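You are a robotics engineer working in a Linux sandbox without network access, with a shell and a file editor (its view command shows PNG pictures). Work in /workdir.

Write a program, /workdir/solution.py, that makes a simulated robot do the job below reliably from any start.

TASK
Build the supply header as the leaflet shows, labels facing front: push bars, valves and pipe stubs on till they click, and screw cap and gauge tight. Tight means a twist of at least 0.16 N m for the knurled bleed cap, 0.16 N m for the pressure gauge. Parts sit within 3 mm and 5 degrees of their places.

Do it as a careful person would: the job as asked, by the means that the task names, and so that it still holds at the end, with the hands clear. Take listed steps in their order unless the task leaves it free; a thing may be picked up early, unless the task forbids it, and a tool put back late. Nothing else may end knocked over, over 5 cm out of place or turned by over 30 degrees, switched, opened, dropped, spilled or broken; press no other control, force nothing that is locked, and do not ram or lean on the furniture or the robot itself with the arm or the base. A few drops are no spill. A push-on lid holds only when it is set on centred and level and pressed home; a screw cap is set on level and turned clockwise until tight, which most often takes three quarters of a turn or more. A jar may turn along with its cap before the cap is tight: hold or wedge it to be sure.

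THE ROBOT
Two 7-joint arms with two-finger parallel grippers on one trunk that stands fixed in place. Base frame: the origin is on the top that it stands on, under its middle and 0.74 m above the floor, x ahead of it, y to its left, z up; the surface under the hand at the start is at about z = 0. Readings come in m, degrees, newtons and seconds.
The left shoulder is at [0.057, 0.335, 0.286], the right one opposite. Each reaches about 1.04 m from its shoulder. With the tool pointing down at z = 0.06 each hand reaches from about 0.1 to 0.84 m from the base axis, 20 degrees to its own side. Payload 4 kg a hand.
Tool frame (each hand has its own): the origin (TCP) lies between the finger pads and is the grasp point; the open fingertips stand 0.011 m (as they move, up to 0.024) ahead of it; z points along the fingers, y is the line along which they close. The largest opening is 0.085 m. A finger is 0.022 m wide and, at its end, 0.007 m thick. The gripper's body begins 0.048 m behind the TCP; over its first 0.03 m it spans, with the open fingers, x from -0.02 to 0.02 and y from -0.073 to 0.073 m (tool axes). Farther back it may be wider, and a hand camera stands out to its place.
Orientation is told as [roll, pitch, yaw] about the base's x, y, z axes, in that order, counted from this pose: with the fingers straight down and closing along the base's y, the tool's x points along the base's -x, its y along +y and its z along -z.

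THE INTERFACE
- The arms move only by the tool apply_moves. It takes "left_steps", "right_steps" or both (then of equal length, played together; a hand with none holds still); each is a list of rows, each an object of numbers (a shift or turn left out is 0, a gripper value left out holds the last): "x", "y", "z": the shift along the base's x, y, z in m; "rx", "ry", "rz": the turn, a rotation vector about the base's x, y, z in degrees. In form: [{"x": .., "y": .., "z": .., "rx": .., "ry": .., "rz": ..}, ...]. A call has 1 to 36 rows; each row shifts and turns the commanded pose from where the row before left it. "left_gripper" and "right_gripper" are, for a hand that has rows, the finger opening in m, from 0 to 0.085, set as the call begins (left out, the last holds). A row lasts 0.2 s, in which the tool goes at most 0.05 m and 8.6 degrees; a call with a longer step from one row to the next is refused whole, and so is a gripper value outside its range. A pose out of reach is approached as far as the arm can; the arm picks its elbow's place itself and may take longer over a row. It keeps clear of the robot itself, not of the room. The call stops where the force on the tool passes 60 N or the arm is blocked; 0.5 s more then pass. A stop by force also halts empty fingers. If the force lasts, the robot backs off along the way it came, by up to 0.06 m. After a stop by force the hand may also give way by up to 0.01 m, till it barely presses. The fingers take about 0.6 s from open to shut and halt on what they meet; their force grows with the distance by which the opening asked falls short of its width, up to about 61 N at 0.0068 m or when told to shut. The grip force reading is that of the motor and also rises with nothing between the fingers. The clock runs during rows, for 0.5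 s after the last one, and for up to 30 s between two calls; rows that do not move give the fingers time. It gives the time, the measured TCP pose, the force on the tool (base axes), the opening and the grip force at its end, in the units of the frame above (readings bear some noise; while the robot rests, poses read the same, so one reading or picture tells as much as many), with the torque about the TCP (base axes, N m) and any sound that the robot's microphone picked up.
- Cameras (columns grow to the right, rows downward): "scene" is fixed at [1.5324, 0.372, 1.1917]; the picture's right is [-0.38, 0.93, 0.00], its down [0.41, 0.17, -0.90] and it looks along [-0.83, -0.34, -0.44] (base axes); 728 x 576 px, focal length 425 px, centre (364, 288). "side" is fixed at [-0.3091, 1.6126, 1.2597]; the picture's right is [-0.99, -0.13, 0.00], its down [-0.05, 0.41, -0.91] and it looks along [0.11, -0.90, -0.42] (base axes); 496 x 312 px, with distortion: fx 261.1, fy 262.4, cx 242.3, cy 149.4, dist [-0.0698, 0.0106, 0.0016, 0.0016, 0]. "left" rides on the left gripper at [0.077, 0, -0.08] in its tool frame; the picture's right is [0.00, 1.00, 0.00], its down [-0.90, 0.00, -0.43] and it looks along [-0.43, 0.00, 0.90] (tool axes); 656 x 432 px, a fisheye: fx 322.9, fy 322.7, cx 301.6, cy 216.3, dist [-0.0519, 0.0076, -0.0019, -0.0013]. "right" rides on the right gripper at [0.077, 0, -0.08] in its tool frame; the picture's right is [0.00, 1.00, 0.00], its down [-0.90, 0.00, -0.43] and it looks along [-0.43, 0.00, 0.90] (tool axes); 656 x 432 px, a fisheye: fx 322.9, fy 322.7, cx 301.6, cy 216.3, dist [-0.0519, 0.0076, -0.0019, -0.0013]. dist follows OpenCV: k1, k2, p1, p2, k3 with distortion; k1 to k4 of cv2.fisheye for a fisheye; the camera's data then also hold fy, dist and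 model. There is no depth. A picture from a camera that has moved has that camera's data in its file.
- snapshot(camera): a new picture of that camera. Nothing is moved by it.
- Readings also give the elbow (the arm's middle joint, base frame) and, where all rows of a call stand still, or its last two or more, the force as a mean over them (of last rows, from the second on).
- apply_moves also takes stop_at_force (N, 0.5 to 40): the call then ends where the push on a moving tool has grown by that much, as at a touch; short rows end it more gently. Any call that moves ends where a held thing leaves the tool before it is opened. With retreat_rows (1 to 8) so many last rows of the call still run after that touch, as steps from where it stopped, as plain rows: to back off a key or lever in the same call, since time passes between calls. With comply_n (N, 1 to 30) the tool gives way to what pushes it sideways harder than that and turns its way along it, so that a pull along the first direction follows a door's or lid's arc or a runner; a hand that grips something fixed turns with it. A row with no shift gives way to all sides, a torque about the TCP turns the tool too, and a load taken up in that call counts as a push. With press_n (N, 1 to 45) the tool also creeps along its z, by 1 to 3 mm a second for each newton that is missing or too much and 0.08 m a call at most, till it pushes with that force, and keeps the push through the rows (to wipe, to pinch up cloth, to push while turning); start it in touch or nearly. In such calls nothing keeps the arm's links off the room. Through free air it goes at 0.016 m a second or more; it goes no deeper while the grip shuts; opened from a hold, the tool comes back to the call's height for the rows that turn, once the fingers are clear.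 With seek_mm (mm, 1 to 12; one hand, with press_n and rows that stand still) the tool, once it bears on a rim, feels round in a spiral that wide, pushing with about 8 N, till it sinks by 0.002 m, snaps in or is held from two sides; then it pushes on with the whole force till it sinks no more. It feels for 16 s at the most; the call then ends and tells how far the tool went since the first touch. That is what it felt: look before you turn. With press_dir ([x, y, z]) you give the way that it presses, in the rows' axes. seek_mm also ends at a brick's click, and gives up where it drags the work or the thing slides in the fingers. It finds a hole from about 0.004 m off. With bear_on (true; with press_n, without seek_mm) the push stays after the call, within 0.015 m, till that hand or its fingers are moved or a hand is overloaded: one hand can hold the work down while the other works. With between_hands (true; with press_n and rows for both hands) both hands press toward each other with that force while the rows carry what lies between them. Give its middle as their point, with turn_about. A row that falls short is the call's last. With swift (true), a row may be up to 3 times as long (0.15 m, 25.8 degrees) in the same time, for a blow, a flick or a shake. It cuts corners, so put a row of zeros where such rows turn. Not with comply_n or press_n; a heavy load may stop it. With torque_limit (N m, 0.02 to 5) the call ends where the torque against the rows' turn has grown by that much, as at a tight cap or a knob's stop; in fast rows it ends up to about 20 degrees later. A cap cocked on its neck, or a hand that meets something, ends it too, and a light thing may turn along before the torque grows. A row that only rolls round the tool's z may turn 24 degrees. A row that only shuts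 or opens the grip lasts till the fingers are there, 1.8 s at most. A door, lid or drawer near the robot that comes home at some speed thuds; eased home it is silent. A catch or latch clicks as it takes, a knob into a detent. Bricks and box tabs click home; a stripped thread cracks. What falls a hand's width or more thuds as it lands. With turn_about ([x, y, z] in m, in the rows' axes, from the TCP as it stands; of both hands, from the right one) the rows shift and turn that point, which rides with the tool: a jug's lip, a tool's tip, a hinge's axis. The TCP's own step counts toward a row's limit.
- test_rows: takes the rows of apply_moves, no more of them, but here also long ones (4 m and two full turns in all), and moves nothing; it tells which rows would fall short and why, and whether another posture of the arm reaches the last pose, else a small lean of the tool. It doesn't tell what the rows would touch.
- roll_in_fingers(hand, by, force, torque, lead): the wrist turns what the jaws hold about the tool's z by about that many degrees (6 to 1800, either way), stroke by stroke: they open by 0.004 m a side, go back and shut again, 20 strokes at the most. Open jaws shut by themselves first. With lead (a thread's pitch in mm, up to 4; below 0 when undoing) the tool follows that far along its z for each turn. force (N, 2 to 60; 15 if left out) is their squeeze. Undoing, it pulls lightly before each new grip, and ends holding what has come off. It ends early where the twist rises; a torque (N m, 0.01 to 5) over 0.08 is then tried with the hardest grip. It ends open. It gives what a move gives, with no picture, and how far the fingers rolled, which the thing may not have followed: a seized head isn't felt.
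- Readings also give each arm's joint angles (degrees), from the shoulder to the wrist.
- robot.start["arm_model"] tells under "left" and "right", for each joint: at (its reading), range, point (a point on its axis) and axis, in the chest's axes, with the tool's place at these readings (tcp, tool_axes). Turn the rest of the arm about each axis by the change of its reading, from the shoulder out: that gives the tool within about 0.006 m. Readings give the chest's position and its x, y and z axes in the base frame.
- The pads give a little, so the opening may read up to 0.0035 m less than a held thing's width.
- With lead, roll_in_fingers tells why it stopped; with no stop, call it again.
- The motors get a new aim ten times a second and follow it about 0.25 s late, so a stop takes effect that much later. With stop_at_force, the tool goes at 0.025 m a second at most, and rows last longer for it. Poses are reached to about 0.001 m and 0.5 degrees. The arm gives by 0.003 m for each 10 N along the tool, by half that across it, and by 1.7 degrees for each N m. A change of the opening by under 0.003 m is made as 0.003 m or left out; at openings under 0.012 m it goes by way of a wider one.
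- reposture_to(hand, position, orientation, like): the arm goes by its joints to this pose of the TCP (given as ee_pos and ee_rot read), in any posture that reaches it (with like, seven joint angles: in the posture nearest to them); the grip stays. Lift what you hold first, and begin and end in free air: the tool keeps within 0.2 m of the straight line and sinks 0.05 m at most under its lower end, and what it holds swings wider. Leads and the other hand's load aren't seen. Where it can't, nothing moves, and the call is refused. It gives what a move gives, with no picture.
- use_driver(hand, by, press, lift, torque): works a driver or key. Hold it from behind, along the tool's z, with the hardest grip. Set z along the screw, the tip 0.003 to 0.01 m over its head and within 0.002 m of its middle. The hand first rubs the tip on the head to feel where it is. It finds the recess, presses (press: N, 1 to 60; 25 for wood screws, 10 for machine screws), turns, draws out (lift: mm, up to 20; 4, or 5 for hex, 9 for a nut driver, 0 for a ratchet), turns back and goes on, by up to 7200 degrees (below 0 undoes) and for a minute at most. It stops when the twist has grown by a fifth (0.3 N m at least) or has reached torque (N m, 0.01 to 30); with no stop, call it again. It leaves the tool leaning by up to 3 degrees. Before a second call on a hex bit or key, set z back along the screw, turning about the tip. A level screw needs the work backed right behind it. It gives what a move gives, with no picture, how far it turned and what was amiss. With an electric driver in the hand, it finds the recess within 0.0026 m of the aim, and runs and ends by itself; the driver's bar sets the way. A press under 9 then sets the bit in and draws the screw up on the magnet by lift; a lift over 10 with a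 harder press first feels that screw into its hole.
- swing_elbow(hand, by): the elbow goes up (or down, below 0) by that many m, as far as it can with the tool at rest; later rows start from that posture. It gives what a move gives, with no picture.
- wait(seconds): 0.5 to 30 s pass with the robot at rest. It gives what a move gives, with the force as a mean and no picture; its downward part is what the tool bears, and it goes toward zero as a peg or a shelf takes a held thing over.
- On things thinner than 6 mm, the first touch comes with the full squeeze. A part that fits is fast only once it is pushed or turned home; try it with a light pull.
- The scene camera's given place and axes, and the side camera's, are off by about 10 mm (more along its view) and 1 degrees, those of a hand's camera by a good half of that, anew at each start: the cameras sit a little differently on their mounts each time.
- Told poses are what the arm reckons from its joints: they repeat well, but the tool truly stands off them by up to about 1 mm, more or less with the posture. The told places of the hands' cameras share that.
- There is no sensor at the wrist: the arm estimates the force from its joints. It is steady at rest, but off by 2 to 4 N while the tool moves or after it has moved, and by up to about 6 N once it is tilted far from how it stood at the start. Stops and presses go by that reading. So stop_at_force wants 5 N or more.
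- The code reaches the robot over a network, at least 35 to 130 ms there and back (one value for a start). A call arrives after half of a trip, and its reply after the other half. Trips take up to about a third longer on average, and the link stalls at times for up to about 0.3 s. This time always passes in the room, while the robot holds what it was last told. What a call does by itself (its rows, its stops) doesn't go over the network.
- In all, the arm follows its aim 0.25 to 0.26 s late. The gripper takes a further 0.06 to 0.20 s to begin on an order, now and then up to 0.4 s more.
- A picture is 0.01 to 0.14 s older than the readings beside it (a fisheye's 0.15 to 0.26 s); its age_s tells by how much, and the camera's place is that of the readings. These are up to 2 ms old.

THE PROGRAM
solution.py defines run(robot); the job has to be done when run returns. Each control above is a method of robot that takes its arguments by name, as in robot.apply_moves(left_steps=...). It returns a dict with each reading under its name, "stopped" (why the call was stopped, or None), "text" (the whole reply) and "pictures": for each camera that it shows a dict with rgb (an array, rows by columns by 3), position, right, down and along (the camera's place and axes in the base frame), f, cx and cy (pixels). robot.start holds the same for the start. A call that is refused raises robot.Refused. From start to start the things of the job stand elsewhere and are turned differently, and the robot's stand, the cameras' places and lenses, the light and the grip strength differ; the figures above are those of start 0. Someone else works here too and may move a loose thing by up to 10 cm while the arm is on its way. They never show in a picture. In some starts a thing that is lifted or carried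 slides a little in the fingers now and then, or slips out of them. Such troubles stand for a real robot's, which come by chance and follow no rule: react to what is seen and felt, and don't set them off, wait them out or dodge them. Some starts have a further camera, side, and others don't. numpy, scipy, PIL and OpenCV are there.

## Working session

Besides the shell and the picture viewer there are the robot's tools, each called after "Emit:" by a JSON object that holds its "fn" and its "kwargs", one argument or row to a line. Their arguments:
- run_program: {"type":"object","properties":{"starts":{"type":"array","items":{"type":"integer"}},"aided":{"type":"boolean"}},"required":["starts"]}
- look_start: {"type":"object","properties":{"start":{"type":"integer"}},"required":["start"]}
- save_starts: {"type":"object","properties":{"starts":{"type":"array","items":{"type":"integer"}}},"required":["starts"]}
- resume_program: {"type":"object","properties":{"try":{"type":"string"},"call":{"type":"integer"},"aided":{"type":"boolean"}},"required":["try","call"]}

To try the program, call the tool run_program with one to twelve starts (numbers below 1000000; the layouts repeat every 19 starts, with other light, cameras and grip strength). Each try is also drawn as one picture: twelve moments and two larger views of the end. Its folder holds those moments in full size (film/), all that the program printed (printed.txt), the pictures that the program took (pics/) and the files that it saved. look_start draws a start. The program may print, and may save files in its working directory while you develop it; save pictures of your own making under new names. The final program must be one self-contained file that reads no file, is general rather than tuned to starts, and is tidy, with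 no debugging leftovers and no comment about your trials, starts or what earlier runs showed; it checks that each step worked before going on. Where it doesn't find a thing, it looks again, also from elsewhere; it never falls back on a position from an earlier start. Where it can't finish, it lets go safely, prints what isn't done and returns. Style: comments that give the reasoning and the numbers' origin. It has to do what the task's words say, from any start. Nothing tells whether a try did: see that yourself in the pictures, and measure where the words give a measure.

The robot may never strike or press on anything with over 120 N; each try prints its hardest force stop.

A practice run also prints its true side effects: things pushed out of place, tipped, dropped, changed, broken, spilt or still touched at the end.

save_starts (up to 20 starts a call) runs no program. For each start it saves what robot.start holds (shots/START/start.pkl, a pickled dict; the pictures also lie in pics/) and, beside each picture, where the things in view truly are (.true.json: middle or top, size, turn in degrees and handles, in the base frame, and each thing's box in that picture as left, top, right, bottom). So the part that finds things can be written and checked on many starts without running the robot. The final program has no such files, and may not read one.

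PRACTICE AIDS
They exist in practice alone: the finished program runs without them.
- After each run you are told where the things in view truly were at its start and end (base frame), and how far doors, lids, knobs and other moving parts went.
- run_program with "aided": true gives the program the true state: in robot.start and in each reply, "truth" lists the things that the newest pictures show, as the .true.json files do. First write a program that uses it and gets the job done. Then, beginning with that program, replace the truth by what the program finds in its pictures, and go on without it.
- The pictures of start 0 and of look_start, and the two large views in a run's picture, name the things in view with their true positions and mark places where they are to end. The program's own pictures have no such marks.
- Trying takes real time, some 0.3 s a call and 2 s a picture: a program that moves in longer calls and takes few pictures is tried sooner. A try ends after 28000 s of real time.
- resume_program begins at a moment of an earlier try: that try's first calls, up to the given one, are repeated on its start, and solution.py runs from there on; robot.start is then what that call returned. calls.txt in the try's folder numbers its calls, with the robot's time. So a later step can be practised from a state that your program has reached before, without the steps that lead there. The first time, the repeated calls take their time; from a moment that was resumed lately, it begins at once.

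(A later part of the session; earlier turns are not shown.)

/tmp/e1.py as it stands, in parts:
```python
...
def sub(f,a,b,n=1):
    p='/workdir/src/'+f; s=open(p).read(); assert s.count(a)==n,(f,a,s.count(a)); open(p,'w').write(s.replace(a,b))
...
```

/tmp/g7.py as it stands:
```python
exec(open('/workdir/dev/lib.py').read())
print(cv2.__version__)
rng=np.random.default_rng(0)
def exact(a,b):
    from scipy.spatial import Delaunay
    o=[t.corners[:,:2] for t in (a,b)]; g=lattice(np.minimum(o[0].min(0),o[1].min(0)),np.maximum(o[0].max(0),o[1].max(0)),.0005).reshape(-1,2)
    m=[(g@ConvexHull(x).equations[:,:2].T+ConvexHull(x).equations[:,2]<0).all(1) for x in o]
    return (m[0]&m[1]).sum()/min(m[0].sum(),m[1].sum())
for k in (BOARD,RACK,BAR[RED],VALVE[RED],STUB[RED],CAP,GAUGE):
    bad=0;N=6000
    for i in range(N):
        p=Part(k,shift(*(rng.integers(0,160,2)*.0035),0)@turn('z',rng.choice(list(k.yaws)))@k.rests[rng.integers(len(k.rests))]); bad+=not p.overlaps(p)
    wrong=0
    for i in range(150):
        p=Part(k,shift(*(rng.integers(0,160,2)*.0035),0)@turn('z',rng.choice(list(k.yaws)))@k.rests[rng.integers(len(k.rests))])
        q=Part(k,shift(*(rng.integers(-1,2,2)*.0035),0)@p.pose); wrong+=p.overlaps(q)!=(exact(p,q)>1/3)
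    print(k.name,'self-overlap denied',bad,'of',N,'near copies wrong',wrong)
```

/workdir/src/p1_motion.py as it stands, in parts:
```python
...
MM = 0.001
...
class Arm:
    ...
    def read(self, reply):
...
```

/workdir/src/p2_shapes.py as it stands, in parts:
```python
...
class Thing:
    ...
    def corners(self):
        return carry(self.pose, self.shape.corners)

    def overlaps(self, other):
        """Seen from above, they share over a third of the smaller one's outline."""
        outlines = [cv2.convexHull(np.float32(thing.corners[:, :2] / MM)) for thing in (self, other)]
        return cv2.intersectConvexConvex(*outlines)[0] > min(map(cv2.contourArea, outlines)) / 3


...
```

```bash
cd /workdir; cat src/p5_bench.py; cat dev/lib.py; cat /tmp/g1.py
```

```text
# ----------------------------------------------------------------------------------------------
# The bench: what stands where
# ----------------------------------------------------------------------------------------------

# Camera places for one arm's half of a survey: x, distance sideways from the board, z, the tool's
# yaw from the arm's own direction, and its pitch. The yaws stay within one turn of the wrist.
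# The second round looks from other sides and farther afield.
LOOKOUTS = (((0.27, 0.27, 0.32, -60, 15), (0.27, 0.0, 0.31, -60, 5), (0.42, 0.05, 0.34, -180, 15),
             (0.38, 0.27, 0.33, -180, 10), (0.22, 0.24, 0.32, -300, 10), (0.27, 0.0, 0.3, -300, 15)),
            ((0.2, 0.42, 0.35, -60, 20), (0.33, 0.15, 0.32, -90, 10), (0.42, -0.05, 0.35, -150, 20),
             (0.42, 0.38, 0.36, -180, 20), (0.44, 0.17, 0.35, -220, 20), (0.24, 0.1, 0.33, -290, 20),
             (0.3, 0.35, 0.34, -300, 5)))
CAMERA = shift(0.077, 0, -0.08)     # in the tool's frame
GROUPS = ([RACK], [*BAR.values()], [*VALVE.values()] * 3, [GAUGE], [*STUB.values()] * 3, [CAP])


class Bench:
    """The arms, and all that is known of the things before them."""

    def __init__(self, robot):
        self.robot = robot
        self.arms = Arm(robot, "right"), Arm(robot, "left")
        self.board, self.fitted, self.loose, self.clutter = None, [], [], 0.0
        self.rounds = itertools.cycle(LOOKOUTS)
        self.doubted = []       # places where a single picture has missed a part
        # The arms' feet and the mast between them are as grey as the table, so no picture finds them.
        column = Shape([lathe([(0, 100), (TALLEST / MM, 100)], GREY)])
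        self.feet = [Thing(column, shift(foot * [1, 1, 0])) for foot in (*(arm.shoulder for arm in self.arms), UP)]

    def things(self, but=None):
        return [thing for thing in [self.board] + self.fitted + self.loose if thing is not but]

    def relief(self, but=None):
        return Relief(self.things(but) + self.feet, self.clutter)

    def use(self, arm):
        """The other arm keeps out of the way while this one works."""
        self.arms[arm is self.arms[0]].park()

    def look(self, arm):
        # A fisheye's picture is up to 0.26 s old, and the arm takes as long to come to rest.
        arm.read(self.robot.wait(seconds=0.5))
        return View(self.robot.snapshot(camera=arm.name)["pictures"][arm.name], arm)

    def tour(self, middle):
        """Pictures of both hands' cameras all round this y."""
        views, lookouts = [], next(self.rounds)
        for arm in sorted(self.arms, key=lambda arm: arm.parked):
            self.use(arm)
            for x, aside, z, yaw, pitch in lookouts:
                place = np.array([x, middle + np.sign(arm.shoulder[1]) * aside, z])
                outward = (place - arm.shoulder) * [1, 1, 0]
                # Neither too near the arm's own shoulder nor too far from it.
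                reach = np.linalg.norm(outward)
                place += outward * (np.clip(reach, 0.24, 0.52) / reach - 1)
                try:
                    arm.travel(tool_pose(place, arm.azimuth(place) + yaw, pitch) @ inverse(CAMERA), 0.22, grip=0.085)
                except Trouble as trouble:
                    P('tour:', trouble)
                    continue    # the other pictures will do
                views.append(self.look(arm))
        if len({view.arm for view in views}) < 2:
            raise Trouble("an arm could not go round for pictures")
        return views

    @staticmethod
    def find_board(views):
        balance(views)
        cloud = Cloud(views, (0.05, -0.5, 0), (0.55, 0.9, 0.05), 6 * MM)
        return next(iter(search(cloud, views, [BOARD], [])), None)

    def survey(self, seats):
        """Finds afresh all that is not yet fitted. The first time, that also calibrates the cameras.

        An attempt that failed may have left a part on one of the seats (kinds and poses) that are due.
        """
        first = self.board is None
        if first:
            glimpse = self.find_board([View(self.robot.start["pictures"][arm.name], arm) for arm in self.arms])
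            views = self.tour(glimpse.middle[1] if glimpse else np.mean([arm.home[1, 3] for arm in self.arms]))
            self.board = self.find_board(views)
            if self.board is None:
                raise Trouble("the board is not to be seen")
            calibrate([self.board], views, (12, 8, 4, 2, 2))
        else:
            views = self.tour(self.board.middle[1])
        y = self.board.middle[1]
        cloud = Cloud(views, (0.0, y - 0.55, 0), (0.56, y + 0.55, 0.08), 3.5 * MM)
        self.loose, perched = [], []
        for kind, seat in seats:
            part, near = Part(kind, raised(seat, 5 * MM)), nearest_views(views, Part(kind, seat), 6)
            edges = fit_part(part, self.things(), near, (1, 1, 8, 1, 1, 5 * (kind in VALVE.values())), (14, 8, 4, 2))
            P('  perched?', kind.name, round(edges, 2), round(agreement(part, self.things(), near), 2))
            if edges > 0.4 and agreement(part, self.things(), near) > 0.6:
                (perched if kind is CAP else self.loose).append(part)
        for group in GROUPS:
            wanted = list(group)
            for part in self.fitted + self.loose:
                if part.kind in wanted:
                    wanted.remove(part.kind)
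            if wanted:
                self.loose += search(cloud, views, wanted, self.things(), fallen=not first and group != [RACK])
        # A bare nipple looks much like a cap, so one that is seen there counts only if there is no other.
        if not any(part.kind is CAP for part in self.loose):
            self.loose += perched
        if first:
            calibrate(self.things(), views, (3, 2))
        self.clutter = carve(views, self.things())
        P('survey', len(self.loose), errors(self.loose))

    def drop_shadow(self, part):
        """Takes what seems to stand between a part and a foot nearby for a shadow, and tells if there was any.

        A foot's shadow can be as dark as a black thing. Should it be one after all, the fingers will feel it.
        """
        cells = lattice(Relief.CORNER, Relief.FAR_CORNER, Relief.CELL)
        to_part, *to_feet = (np.linalg.norm(cells - thing.middle[:2], axis=-1) for thing in [part] + self.feet)
        shadow = (to_part < 0.1) & (np.min(to_feet, axis=0) < 0.14) & (self.clutter > 0)
        self.clutter[shadow] = 0
        return shadow.any()

    def doubt(self, part):
        """A picture misses this part. That calls for a survey, unless one has already found it again right there."""
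        if not any(np.linalg.norm(part.middle - place) < 3 * MM for place in self.doubted):
            self.doubted.append(part.middle)
            raise Trouble(f"a {part.kind.name} is no longer where it was")

    def confirm(self, view, spot, but):
        """Nothing that stood within a hand's reach of this spot has since been moved, perhaps into the way."""
        for part in self.loose:
            if part is not but and np.linalg.norm((part.middle - spot)[:2]) < 0.18:
                # A part that is there rates over 0.5 even from the worst side, one that is gone about 0.1.
                P(*(('      still', part.kind.name, round(a, 2)) if (a := agreement(part, self.things(but=part), [view])) < 0.55 else (None,)))
                if agreement(part, self.things(but=part), [view]) < 0.3:
                    self.doubt(part)

    def locate(self, part, view):
        """Fits a loose part in a picture from above it; one that was set down may have rocked or turned."""
        others, upright, tries = self.things(but=part), abs(part.pose[2, 2]) > 0.9, []
        slack = (3, 3, 0.3, 0, 0, 0 if part.kind.round and upright else 4)
        for x, y in itertools.product((0,) if part.measured else (0, -7, 7), repeat=2):
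            other = Part(part.kind, shift(x * MM, y * MM, 0) @ part.pose)
            edges = fit_part(other, others, [view], slack, (10, 5, 2))
            tries.append((edges, agreement(other, others, [view]), other.pose))
        edges, colours, pose = max(tries, key=lambda entry: entry[0] * entry[1] ** 2)
        P('  locate', round(edges, 2), round(colours, 2), fmt(part.pose, pose), errors([Part(part.kind, pose)]))
        # A part that is there rates over 0.5 in both, the bare table under 0.3.
        if edges < 0.35 or colours < 0.5:
            return self.doubt(part)
        part.pose = pose
        if part.kind is CAP and not part.measured:
            tell_ends(part, others, [view])
        part.measured = True

    def sight_header(self, view, but):
        """Shifts the header to where this picture has it, which takes up the arm's own error there."""
        header = [self.board] + self.fitted
        whole = Group(header)
        fit(whole, self.loose, [view], (1.5, 1.5, 1, 0.05, 0.05, 0.2), (5, 2, 2), frame=shift(but.pose[:3, 3]))
        P('  header', fmt(shift(but.pose[:3, 3]), whole.pose @ shift(but.pose[:3, 3])))
        for thing in header:
            thing.pose = whole.pose @ thing.pose

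    def measure(self, part, view):
        """How well a seated part's colours agree, how far above its pose it stands, and by how much it is turned."""
        others, other = self.things(but=part), Part(part.kind, part.pose)
        fit_part(other, others, [view], (0.2, 0.2, 4, 0, 0, 8 * (part.kind in VALVE.values())), (10, 5, 2), part.pose)
        error = inverse(part.pose) @ other.pose
        return agreement(other, others, [view]), error[2, 3], heading(error[:3, 0])
import sys,pickle,time,glob,json
sys.path.insert(0,'/workdir/dev')
import cam as oldcam
for f in sorted(glob.glob('/workdir/src/p[0-9]*.py')): exec(compile(open(f).read(),f,'exec'))
exec(open('/workdir/dev/dims.py').read())
class FakeArm:
    def __init__(s,name,mount): s.name=name; s.mount=np.array(mount,float); s.grey=None; s.pose=np.eye(4); s.opening=.085
def save(n,im): cv2.imwrite(n,np.clip(im,0,255).astype(np.uint8)[...,::-1])
def cropv(v,P,size,n=330):
    d=np.asarray(P)-v.pose[:3,3]; d/=np.linalg.norm(d); ex=np.cross(d,[0,0,1.]); ex/=np.linalg.norm(ex); ey=np.cross(d,ex)
    a,b=np.meshgrid(*[((np.arange(n)+.5)/n-.5)*size]*2)
    uv=v.pixels(P+a[...,None]*ex+b[...,None]*ey).astype(np.float32)
    im=np.clip(cv2.remap(v.image,uv[...,0],uv[...,1],cv2.INTER_CUBIC),0,255).astype(np.uint8)
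    eye=v.pose[:3,3]
    def to(Q):
        r=Q-eye; r=r*(np.linalg.norm(P-eye)/(r@d))[:,None]+eye-P
        return (np.c_[r@ex,r@ey]/size+.5)*n-.5
    return im,to
def dots(im,uv,c):
    for p in uv: cv2.circle(im,tuple(int(x) for x in np.round(p*16)),12,c,-1,cv2.LINE_AA,4)
def allrays(v,step=1):
    H,W=v.image.shape[:2]; uv=np.stack(np.meshgrid(np.arange(0,W,step),np.arange(0,H,step)),-1).astype(float)
    a=(uv-v.centre)/v.focal; d=np.linalg.norm(a,axis=-1)+1e-9; t=d.copy()
    for i in range(12): t=d/np.polyval(v.lens,np.minimum(t,1.2)**2)
    return uv,np.concatenate([a*(np.sin(t)/d)[...,None],np.cos(t)[...,None]],-1)@v.pose[:3,:3].T
PAL=[(128,128,128),(225,190,140),(200,170,0),(255,110,0),(230,0,40),(0,60,255),(0,0,0),(0,220,220)]
def scatter(D,name,n=2500):
    im=np.full((700,1500,3),255,np.uint8)
    def A(d): return np.c_[(d[:,0]+1.2)/3.2*740,690-(d[:,1]+2)/3.4*690]
    def B(d): return np.c_[760+(d[:,0]-d[:,1]+2)/4.8*740,690-(d[:,2]+2.6)/3.4*690]
    for t in np.arange(-2.5,3,.5):
        x=int((t+1.2)/3.2*740); y=int(690-(t+2)/3.4*690)
        if 0<=x<740: im[:,x]=225; cv2.putText(im,str(t),(x,695),0,.4,(0,0,0))
        if 0<=y<700: im[y,:740]=225; cv2.putText(im,str(t),(0,y),0,.4,(0,0,0))
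        x=int(760+(t+2)/4.8*740); y=int(690-(t+2.6)/3.4*690)
        if 760<=x<1500: im[:,x]=225; cv2.putText(im,str(t),(x,695),0,.4,(0,0,0))
        if 0<=y<700: im[y,760:]=225; cv2.putText(im,str(t),(760,y),0,.4,(0,0,0))
    for k,d in D.items():
        d=d[np.random.permutation(len(d))[:n]]; dots(im,A(d),PAL[k]); dots(im,B(d),PAL[k])
    save(name,im)
def P(*a): pass
def loadsurvey(n,run='011'):
    d=pickle.load(open(f'/workdir/runs/{run}_start{n}/log.pkl','rb')); arms={k:FakeArm(k,np.zeros(6)) for k in('left','right')}; V=[]
    for e in d['views']:
        a=arms[e['hand']]; a.pose=e['pose']; a.opening=e['opening']; V.append(View(e['pic'],a))
    return V,arms,d['start']['truth']
def kindof(n):
    c=RED if ('red' in n or 'hot' in n) else BLUE
    return BAR[c] if 'bar' in n else VALVE[c] if 'valve' in n else STUB[c] if 'stub' in n else CAP if 'cap' in n else GAUGE
def compare(parts,T):
    out=[]
    for t in T:
        k=kindof(t['name']); c=[p for p in parts if p.kind is k]
        if not c: out.append(k.name+' MISSING'); continue
        p=min(c,key=lambda p:np.linalg.norm(p.middle-t['centre'])); e=(p.middle-t['centre'])*1e3
        tilt=angle(p.pose[:3,2],UP); dy=0 if k.round or t['tilt']>5 else wrapped(heading(p.pose[:3,0])-90-t['yaw'])
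        out.append((k.name,np.abs(e[:2]).max().round(1),round(dy,1),round(tilt-t['tilt'])))
    return out
def loadrec(folder):
    rec=pickle.load(open(folder+'/rec.pkl','rb'))
    class Rb: start=rec[0]['start']
    arms={k:Arm(Rb,k) for k in('right','left')}; V=[]
    files=sorted((f for f in glob.glob(folder+'/pics/*.png') if '/000_' not in f),key=lambda f:int(f.split('/')[-1].split('_')[0])); es=[e for e in rec[1:] if 'pic' in e]
    for e,f in zip(es,files):
        a=arms[e['hand']]; a.read(e['reply']); assert e['hand'] in f
        v=View(dict(e['pic'],rgb=cv2.imread(f)[...,::-1]),a); v.n=e['n']; v.truth=e['truth']; V.append(v)
    return V,arms,rec[0]['truth'],rec
KINDS={k.name:k for k in [BOARD,RACK,CAP,GAUGE,*BAR.values(),*VALVE.values(),*STUB.values()]}
def loadany(f):
    V,arms,T,rec=loadrec(f) if int(f[5:8])>11 else (*loadsurvey(int(f[-3:])),0)
    d=pickle.load(open(f+'/found.pkl','rb'))
    for k,a in arms.items(): a.mount=d['mount'][k]; a.grey=d['grey'][k]
    for v in V: v.place()
    return V,arms,T,[Part(KINDS[n],p) for n,p in d['parts'] if n in KINDS]
def truerack(T):
    S=[t for t in T if 'stub' in t['name']]; return shift(*np.mean([t['centre'][:2] for t in S],0),0)@turn('z',S[0]['yaw']+90)
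def trueparts(T,found):
    out=[p for p in found if p.kind is BOARD]
    for t in T:
        k=kindof(t['name'])
        if t['tilt']<5: out.append(Part(k,shift(*t['centre'][:2],0)@turn('z',t['yaw']+90)@k.rests[0]))
        else: out+=[p for p in found if p.kind is k and np.linalg.norm(p.middle-t['centre'])<.004]
    return out
def errors(*a): return ''
def loadbench(f):
    V,arms,T,found=loadany(f); rec=pickle.load(open(f+'/rec.pkl','rb'))
    class Rb: start=rec[0]['start']
    B=Bench(Rb); B.board=found[0]; B.loose=found[1:]; B.clutter=pickle.load(open(f+'/found.pkl','rb'))['H']
    return B,V,T
def loadat(folder,tag=None,k=-1,rec=None):
    "bench as noted at a tagged snapshot"
    rec=rec or pickle.load(open(folder+'/rec.pkl','rb'))
    class Rb: start=rec[0]['start']
    files=sorted((f for f in glob.glob(folder+'/pics/*.png') if '/000_' not in f),key=lambda f:int(f.split('/')[-1].split('_')[0])); es=[e for e in rec[1:] if 'pic' in e]
    out=[]
    for e,f in zip(es,files):
        if 'tag' in e and (tag is None or e['tag']==tag): out.append((e,f))
    def make(e,f):
        B=Bench(Rb); T=[Part(KINDS[n],p) for n,p in e['things']]; B.board=T[0]; B.fitted=T[1:1+e['nfitted']]; B.loose=T[1+e['nfitted']:]
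        for a in B.arms: a.mount=e['mount'][a.name]; a.grey=e['grey'][a.name]; a.read(e['reply'])
        a=B.arms[e['hand']=='left']; v=View(dict(e['pic'],rgb=cv2.imread(f)[...,::-1]),a); v.truth=e['truth']; v.n=e['n']; v.file=f
        return B,v,T[e['index']],e
    return (make(*x) for x in out) if k is None else make(*out[k])
def viewsof(folder,lo,hi,B):
    rec=pickle.load(open(folder+'/rec.pkl','rb')); V=[]
    files=sorted((f for f in glob.glob(folder+'/pics/*.png') if '/000_' not in f),key=lambda f:int(f.split('/')[-1].split('_')[0])); es=[e for e in rec[1:] if 'pic' in e]
    for e,f in zip(es,files):
        if lo<=e['reply']['time']<=hi:
            a=B.arms[e['hand']=='left']; a.read(e['reply']); v=View(dict(e['pic'],rgb=cv2.imread(f)[...,::-1]),a); v.truth=e['truth']; v.n=e['n']; V.append(v)
    return V
def heightmap(R,y,name,marks=(),w=.42):
    H=R.maps[0]; i0,j0=np.int32((np.array([0,y-w])-R.CORNER)/R.CELL); i1,j1=np.int32((np.array([.62,y+w])-R.CORNER)/R.CELL)
    im=cv2.applyColorMap(np.uint8(np.clip(np.sqrt(H[i0:i1,j0:j1]/.28),0,1)*255),cv2.COLORMAP_JET)[::-1,::-1]; im=cv2.resize(im,None,fx=2,fy=2,interpolation=0)
    for p in marks: cv2.circle(im,(int((y+w-p[1])/.001),int((.62-p[0])/.001)),1,(255,255,255),-1)
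    if name: cv2.imwrite(name,im)
    return im
def surveyat(run,st,t):
    "bench, views and seats of the first survey at or after t"
    f=f'runs/{run}_start{st}'; rec=pickle.load(open(f+'/rec.pkl','rb'))
    es=[e for e in rec[1:] if e.get('tag')=='survey']; k=next(i for i,e in enumerate(es) if e['reply']['time']>=t-3)
    B,v,p,e=loadat(f,'survey',k,rec); pics=[x for x in rec[1:] if 'pic' in x]; i=[j for j,x in enumerate(pics) if x is e][0]; j=i
    while j>0 and 'tag' not in pics[j-1] and i-j<13: j-=1
    V=viewsof(f,pics[j]['reply']['time'],e['reply']['time'],B)
    return B,V,[(KINDS[n],s) for n,s in e['seats']],e
def finalviews(folder,lo=0,hi=10**9,arms=None,opening=.085):
    "views of a run of the final build (no rec.pkl)"
    arms=arms or {k:FakeArm(k,np.zeros(6)) for k in('left','right')}; V=[]
    C=CAMERA.copy(); C[:3,:3]=Rotation.from_matrix(np.transpose([[0,1,0],[-.9,0,-.43],[-.43,0,.9]])/[1,.9974,.9974]).as_matrix()
    for f in sorted(glob.glob(folder+'/pics/*.json'),key=lambda f:int(f.split('/')[-1].split('_')[0])):
        n,h=f.split('/')[-1][:-5].split('_'); n=int(n)
        if h not in arms or not lo<=n<=hi: continue
        p=json.load(open(f)); p['rgb']=cv2.imread(f[:-4]+'png')[...,::-1]
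        T=shift(p['position']); T[:3,:3]=Rotation.from_matrix(np.transpose([p['right'],p['down'],p['along']])).as_matrix()
        a=arms[h]; a.pose=T@inverse(C); a.opening=opening; v=View(p,a); v.n=n; V.append(v)
    return V
def barebench(f):
    "no pictures needed"
    rec=pickle.load(open(f+'/rec.pkl','rb')); d=pickle.load(open(f+'/found.pkl','rb'))
    class Rb: start=rec[0]['start']
    B=Bench(Rb); found=[Part(KINDS[n],p) for n,p in d['parts'] if n in KINDS]; B.board=found[0]; B.loose=found[1:]; B.clutter=d['H']
    return B
def replay(run,st,first=(1,62)):
    "bench after the first survey of a final-build run"
    class Rb: start=pickle.load(open(f'/workdir/shots/{st}/start.pkl','rb'))
    B=Bench(Rb); B.folder=f'/workdir/runs/{run}_start{st}'
    B.V=lambda lo,hi,opening=.085: finalviews(B.folder,lo,hi,{a.name:a for a in B.arms},opening)
    B.tour=lambda y: B.V(*first); B.survey([]); return B
def prefit(B,n):
    "puts the first n steps on the board"
    steps=leaflet()
    for s in steps[:n]:
        s.part=Part(s.kind,(s.after.part if s.after else B.board).pose@s.offset); B.fitted.append(s.part)
    return steps
def fmt(*a): return ''
exec(open('/workdir/dev/lib.py').read())
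f=sys.argv[1]; ns=eval(sys.argv[2]); c=np.array(eval(sys.argv[3]))*MM; size=float(sys.argv[4]); px=int(sys.argv[5]); cols=int(sys.argv[6])
ims=[]
for n in ns:
    v=finalviews('runs/'+f,n,n)[0]; im=np.ascontiguousarray(cropv(v,c,size,px)[0]); cv2.putText(im,str(n),(3,14),0,.5,(255,255,0)); ims.append(im)
while len(ims)%cols: ims.append(ims[0]*0)
save(sys.argv[7] if len(sys.argv)>7 else '/tmp/a.png',np.vstack([np.hstack(ims[i:i+cols]) for i in range(0,len(ims),cols)]))
```

```bash
cd /workdir; export OMP_NUM_THREADS=1 OPENBLAS_NUM_THREADS=1
cat > /tmp/h1.py <<'EOF'
exec(open('/tmp/e1.py').read().split('# --- motion')[0])
sub('p2_shapes.py','''        outlines = [cv2.convexHull(np.float32(thing.corners[:, :2] / MM)) for thing in (self, other)]
        return cv2.intersectConvexConvex(*outlines)[0] > min(map(cv2.contourArea, outlines)) / 3
''','''        outlines = [cv2.convexHull(np.int32(np.round(thing.corners[:, :2] / MM))) for thing in (self, other)]
        x, y, width, height = cv2.boundingRect(np.vstack(outlines))
        mine, theirs = (cv2.fillConvexPoly(np.zeros((height, width), np.uint8), outline - np.int32([x, y]), 1)
                        for outline in outlines)
        return cv2.countNonZero(mine & theirs) > min(map(cv2.countNonZero, (mine, theirs))) / 3
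''')
EOF
head -c 600 /tmp/e1.py; echo; python3 /tmp/h1.py; sed -n 100,110p src/p2_shapes.py; time python3 /tmp/g7.py
```

```text
import re
def sub(f,a,b,n=1):
    p='/workdir/src/'+f; s=open(p).read(); assert s.count(a)==n,(f,a,s.count(a)); open(p,'w').write(s.replace(a,b))
# --- motion
sub('p1_motion.py','''        self.move([raised(self.pose, height)], stride=0.015)
''','''        self.move([raised(self.pose, height)], stride=0.015, exact=False)
''')
sub('p1_motion.py','''    def travel(self, goal, height, then=(), grip=None):
        """Up to a safe height, across and down to the goal, in a posture that suits what follows."""
        start, landing = self.aloft(self.pose, height), [self.aloft(goal, height), goal]
   
        return carry(self.pose, self.shape.corners)

    def overlaps(self, other):
        """Seen from above, they share over a third of the smaller one's outline."""
        outlines = [cv2.convexHull(np.int32(np.round(thing.corners[:, :2] / MM))) for thing in (self, other)]
        x, y, width, height = cv2.boundingRect(np.vstack(outlines))
        mine, theirs = (cv2.fillConvexPoly(np.zeros((height, width), np.uint8), outline - np.int32([x, y]), 1)
                        for outline in outlines)
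        return cv2.countNonZero(mine & theirs) > min(map(cv2.countNonZero, (mine, theirs))) / 3


4.12.0
board self-overlap denied 0 of 6000 near copies wrong 0
rack self-overlap denied 0 of 6000 near copies wrong 0
red bar self-overlap denied 0 of 6000 near copies wrong 0
red valve self-overlap denied 0 of 6000 near copies wrong 0
red stub self-overlap denied 0 of 6000 near copies wrong 0
bleed cap self-overlap denied 0 of 6000 near copies wrong 0
gauge self-overlap denied 0 of 6000 near copies wrong 0
real	0m23.927s
user	0m22.661s
sys	0m1.120s
```

```bash
cd /workdir; cat src/p1_motion.py
```

```text
"""Builds the supply header in the leaflet's order.

Both hands' cameras first go round the board. Models of the parts are fitted to these pictures, which
also calibrates the cameras and maps how high everything else stands. For each step a planner then
picks the part, the arm and the grasp; a part that lies, or that can't be fitted in any grasp that
it offers, is first set down in a better way. Each grasp is checked by the opening and in a picture,
each push by its click, each thread by its torque, and each fitted part in another picture.
"""
import copy
import functools
import itertools

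import cv2
import numpy as np
from scipy import ndimage
from scipy.optimize import linear_sum_assignment
from scipy.spatial import ConvexHull
from scipy.spatial.transform import Rotation

MM = 0.001
UP = np.array([0.0, 0.0, 1.0])


class Trouble(Exception):
    """A step went wrong in a way that calls for a new look and another attempt."""


# ----------------------------------------------------------------------------------------------
# Poses (4 x 4 matrices; metres and degrees)
# ----------------------------------------------------------------------------------------------

def shift(*xyz):
    pose = np.eye(4)
    pose[:3, 3] = np.ravel(xyz)
    return pose


def spin(vector):
    """The turn by a rotation vector in radians."""
    pose = np.eye(4)
    pose[:3, :3] = cv2.Rodrigues(np.asarray(vector, float))[0]
    return pose


def turn(axis, degrees):
    return spin(np.eye(3)["xyz".index(axis)] * np.radians(degrees))


def inverse(pose):
    back = np.eye(4)
    back[:3, :3] = pose[:3, :3].T
    back[:3, 3] = -pose[:3, 3] @ pose[:3, :3]
    return back


def carry(pose, points):
    return points @ pose[:3, :3].T + pose[:3, 3]


def raised(pose, height):
    return shift(0, 0, height) @ pose


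def moved_to(pose, position):
    return shift(position - pose[:3, 3]) @ pose


def between(start, end):
    """Shift and rotation vector (radians), in base axes, that lead from one pose to another."""
    rotation = Rotation.from_matrix(end[:3, :3] @ start[:3, :3].T)
    return np.r_[end[:3, 3] - start[:3, 3], rotation.as_rotvec()]


def stepped(pose, step):
    return moved_to(spin(step[3:]) @ pose, pose[:3, 3] + step[:3])


def wrapped(degrees):
    return (degrees + 180) % 360 - 180


def heading(vector):
    return np.degrees(np.arctan2(vector[1], vector[0]))


def angle(a, b):
    return np.degrees(np.arccos(np.clip(a @ b / np.sqrt((a @ a) * (b @ b)), -1, 1)))


def close(a, b, millimetres, degrees):
    step = between(a, b)
    return np.linalg.norm(step[:3]) < millimetres * MM and np.linalg.norm(step[3:]) < np.radians(degrees)


HAND_DOWN = np.diag([-1.0, 1.0, -1.0, 1.0])     # the tool's axes at roll = pitch = yaw = 0


def tool_pose(position, yaw=0.0, pitch=0.0):
    return shift(position) @ turn("z", yaw) @ turn("y", pitch) @ HAND_DOWN


def yaw_and_lean(tool):
    """Splits a tool's attitude into a yaw and the lean (rotation vector) that comes before it."""
    _, _, z, w = Rotation.from_matrix((tool @ HAND_DOWN)[:3, :3]).as_quat()
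    yaw = wrapped(np.degrees(2 * np.arctan2(z, w)))
    return yaw, between(HAND_DOWN, turn("z", -yaw) @ tool)[3:]


# ----------------------------------------------------------------------------------------------
# The arms
# ----------------------------------------------------------------------------------------------

SWIVEL = 75     # up to this angle the elbow stays above the shoulder, and so above the leaflet


def as_row(step):
    values = np.r_[step[:3], np.degrees(step[3:])]
    return dict(zip(("x", "y", "z", "rx", "ry", "rz"), map(float, values)))


class Arm:
    """One arm: its readings, its kinematics and its moves."""

    def __init__(self, robot, name):
        self.robot, self.name = robot, name
        model = robot.start["arm_model"][name]
        chest = shift(robot.start["chest position"])
        chest[:3, :3] = np.transpose(robot.start["chest axes"])
        self.at = np.radians(model["at"])
        self.low, self.high = np.radians(model["range"]).T
        self.points = carry(chest, np.array(model["point"]))
        self.axes = np.array(model["axis"]) @ chest[:3, :3].T
        self.axes /= np.linalg.norm(self.axes, axis=1, keepdims=True)
        self.shoulder = self.points[1]
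        self.clicked = False            # since this was last reset
        self.read(robot.start)
        self.home = self.pose
        self.wrist = np.linalg.norm(self.points[5] - self.pose[:3, 3])    # behind the TCP
        self.mount = np.zeros(6)        # how its camera sits off the told place
        self.parked = False
        self.barred = []                # poses to which it has found no way

    def read(self, reply):
        self.pose = shift(reply[self.name + "_ee_pos"])
        attitude = Rotation.from_euler("xyz", reply[self.name + "_ee_rot"], degrees=True)
        self.pose[:3, :3] = attitude.as_matrix() @ HAND_DOWN[:3, :3]
        self.joints = np.radians(reply[self.name + "_joint angles"])
        self.opening = reply[self.name + "_grip_width"]
        self.clicked |= any(line.startswith("heard") and "snap" in line for line in reply.get("text", "").split("\n"))
        P(setattr(self, 'force', np.array(reply.get(self.name + "_mean force", reply[self.name + "_wrist_force"]))))
        return reply

    # ---- kinematics

    def chain(self, joints):
        """Tool pose, Jacobian and joint points at these joint angles."""
        link, points, axes = np.eye(4), np.zeros((7, 3)), np.zeros((7, 3))
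        for i, change in enumerate(joints - self.at):
            points[i], axes[i] = carry(link, self.points[i]), link[:3, :3] @ self.axes[i]
            step = spin(self.axes[i] * change)
            step[:3, 3] = self.points[i] - step[:3, :3] @ self.points[i]
            link = link @ step
        tool = link @ self.home
        return tool, np.c_[np.cross(axes, tool[:3, 3] - points), axes].T, points

    def solve(self, goal, joints, reserve=0):
        """The joint angles for a pose by the least joint motion, as the robot's rows go; or None."""
        margin = np.radians(reserve) * (np.arange(7) != 3)
        low, high = self.low + margin, self.high - margin
        joints = np.clip(joints, low, high)
        for _ in range(40):
            tool, jacobian, _ = self.chain(joints)
            error = between(tool, goal)
            if np.abs(error).max() < 5e-4:
                return joints
            free = np.ones(7, bool)
            for _ in range(3):
                active = jacobian * free
                step = active.T @ np.linalg.solve(active @ active.T + 1e-4 * np.eye(6), error)
                stuck = ((joints <= low) & (step < 0)) | ((joints >= high) & (step > 0))
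                if not stuck.any():
                    break
                free &= ~stuck
            joints = np.clip(joints + step / max(1, np.abs(step).max() / 0.3), low, high)
        return None

    def room(self, joints):
        """Degrees from each joint to its nearer end, but for the elbow, which goes by the reach alone."""
        return np.degrees(np.delete(np.minimum(joints - self.low, self.high - joints), 3))

    def follow(self, poses, joints, reserve):
        """How handy a run through these poses is from this posture (more is better), or None if it fails.

        No joint may come within the reserve of its end, where the arm would make do by swinging its
        elbow in a way that is hard to foresee. The swivel is the elbow's angle from its highest place;
        its reserve, if there is to be any, is 10 degrees.
        """
        swivel, least = 0, 30
        needed = np.minimum(self.room(joints) - 0.5, reserve)
        for pose in poses:
            joints = self.solve(pose, joints)
            if joints is None or (self.room(joints) < needed).any():
                return None
            elbow, wrist = self.chain(joints)[2][[3, 5]] - self.shoulder
            swivel = max(swivel, angle(np.cross(wrist, elbow), np.cross(wrist, UP)))
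            least = min(least, self.room(joints).min())
        return least / 60 + np.cos(np.radians(swivel)) if swivel < SWIVEL - (10 if reserve else 0) else None

    def wrist_at(self, tool):
        return tool[:3, 3] - self.wrist * tool[:3, 2]

    def stretch(self, tool):
        """Distance from shoulder to wrist, which the elbow's range confines."""
        return np.linalg.norm(self.wrist_at(tool) - self.shoulder)

    def reaches(self, tool):
        # The elbow's ends (145 and 2 degrees) give 0.243 and 0.735 m; the rest is a reserve for
        # corrections and for the lead of the command while pressing.
        return 0.253 < self.stretch(tool) < 0.715 and not any(close(tool, pose, 60, 35) for pose in self.barred)

    def azimuth(self, position):
        return heading(position - self.shoulder)

    def postures(self, poses, reserve):
        """Distinct postures at the first pose from which all the others follow, the handiest first."""
        tried, found, facing = [], [], np.sign(self.axes[0, 2]) * self.azimuth(self.wrist_at(poses[0]))
        for twist, roll in itertools.product((0, -50, 50), (-120, 0, 120)):
            joints = self.solve(poses[0], np.radians([facing + twist, 25, twist, 95, 0, 60, roll]), reserve)
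            if joints is not None and all(np.abs(joints - other).max() > np.radians(15) for other in tried):
                tried.append(joints)
                found.append((self.follow(poses, joints, reserve), joints))
        return [joints for _, joints in sorted((entry for entry in found if entry[0]), key=lambda entry: -entry[0])]

    # ---- moves

    def rows(self, rows, grip=None, **options):
        if grip is not None:
            options[self.name + "_gripper"] = float(np.clip(grip, 0, 0.085))
        self.parked = False
        return self.read(self.robot.apply_moves(**{self.name + "_steps": rows}, **options))

    def rows_through(self, poses, stride):
        """Rows from the measured pose on; a row may be 0.05 m and 8.6 degrees long."""
        rows = []
        for start, end in zip([self.pose] + poses, poses):
            step = between(start, end)
            count = max(np.linalg.norm(step[:3]) / stride, np.degrees(np.linalg.norm(step[3:])) / 8.4)
            count = max(1, int(np.ceil(count)))
            rows += [as_row(step / count)] * count
        return rows

    def move(self, poses, stride=0.045, grip=None, exact=True):
        """Goes through the poses in straight lines; anything that ends the move early is trouble."""
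        rows = self.rows_through(list(poses), stride)
        for first in range(0, len(rows), 36):
            reply = self.rows(rows[first:first + 36], grip)
            if reply["stopped"] or (exact and "out of reach" in reply["text"]):
                raise Trouble(f"{self.name} arm: {reply['stopped'] or 'a pose was out of reach'}")

    def touch(self, goal, force):
        """Goes slowly toward the goal till it is there or meets that much force."""
        return self.rows(self.rows_through([goal], 0.005), stop_at_force=force)

    def press(self, force, rows=8, **options):
        return self.rows([{}] * rows, press_n=force, press_dir=[0, 0, -1], **options)

    def rise(self, height):
        """Straight up and slowly, as when fingers or a part have to come clear of something."""
        self.move([raised(self.pose, height)], stride=0.015, exact=False)

    def grip(self, opening):
        """A single row that stands still lasts till the fingers are there."""
        return self.rows([{}], grip=opening)

    def can(self, poses):
        """Asks the robot itself, which also knows where the arm would meet its own body."""
        poses = poses[::-1][::len(poses) // 36 + 1][::-1]
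        rows = [as_row(between(a, b)) for a, b in zip([self.pose] + poses, poses)]
        try:
            return "fall short" not in self.robot.test_rows(**{self.name + "_steps": rows})["text"]
        except self.robot.Refused:
            return False

    def arc(self, start, end, long_way):
        """Poses that swing round the arm's own foot instead of cutting across it."""
        (yaw0, lean0), (yaw1, lean1) = yaw_and_lean(start), yaw_and_lean(end)
        yaw = wrapped(yaw1 - yaw0)
        yaw -= 360 * np.sign(yaw) * long_way
        polar0, polar1 = ([np.linalg.norm((p[:3, 3] - self.shoulder)[:2]), self.azimuth(p[:3, 3]), p[2, 3]]
                          for p in (start, end))
        change = np.subtract(polar1, polar0)
        length = np.linalg.norm([change[0], np.radians(change[1]) * max(polar0[0], polar1[0]), change[2]])
        turned = abs(yaw) + np.degrees(np.linalg.norm(lean1 - lean0))
        poses = []
        for part in np.linspace(0, 1, int(max(length / 0.085, turned / 16)) + 2)[1:]:
            radius, azimuth, z = polar0 + part * change
            position = self.shoulder * [1, 1, 0] + carry(turn("z", azimuth), np.array([radius, 0, z]))
            poses.append(shift(position) @ turn("z", yaw0 + part * yaw)
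                         @ spin(lean0 + part * (lean1 - lean0)) @ HAND_DOWN)
        return poses

    def aloft(self, tool, height):
        """The pose above this one at that height at least, drawn in where that is too far."""
        high = raised(tool, max(0, height - tool[2, 3]))
        inward = (self.shoulder - high[:3, 3]) * [1, 1, 0]
        while self.stretch(high) > 0.725:
            high = shift(0.01 * inward) @ high
        return high

    def overhead(self, tool):
        """Upright under the wrist, so high that a change of posture, which may sink 0.05 m, clears the leaflet."""
        return self.aloft(tool_pose(self.wrist_at(tool) * [1, 1, 0], yaw_and_lean(tool)[0]), 0.38)

    def travel(self, goal, height, then=(), grip=None, reserves=(3,)):
        """Up to a safe height, across and down to the goal, in a posture that suits what follows."""
        start, landing = self.aloft(self.pose, height), [self.aloft(goal, height), goal]
        for reserve, long_way in itertools.product(reserves, (False, True)):
            path = [start] + self.arc(start, landing[0], long_way) + [goal]
            if self.follow(path + list(then), self.joints, reserve) and self.can(path + list(then)):
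                return self.move(path, grip=grip)
        # With a joint at its end the rise may fall a little short, which the change of posture makes good.
        self.move([start, self.overhead(self.pose)], grip=grip, exact=False)
        over = self.overhead(goal)
        onward = [over] + landing + list(then)
        for joints in (self.postures(onward, 3) or self.postures(onward, 0))[:3]:
            try:
                reply = self.read(self.robot.reposture_to(hand=self.name, position=over[:3, 3].tolist(),
                                                          orientation=[0, 0, float(yaw_and_lean(over)[0])],
                                                          like=np.degrees(joints).tolist()))
            except self.robot.Refused:
                continue
            if reply["stopped"]:
                raise Trouble(f"{self.name} arm: {reply['stopped']}")
            if self.can(landing + list(then)):
                return self.move(landing)
        self.barred.append(goal)
        raise Trouble(f"{self.name} arm: no way to {goal[:3, 3].round(3)}")

    def park(self):
        """Stretched out to its own side, so that even its upper arm leans away from the work."""
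        if not self.parked:
            # The work lies before the left shoulder, so that arm has to swing much farther aside.
            azimuth, reach, z = (80, 0.59, 0.35) if self.name == "left" else (-25, 0.36, 0.4)
            spot = self.shoulder * [1, 1, 0] + carry(turn("z", azimuth), np.array([reach, 0, z]))
            self.travel(tool_pose(spot, azimuth - 120), 0.3)
            self.parked = True
```

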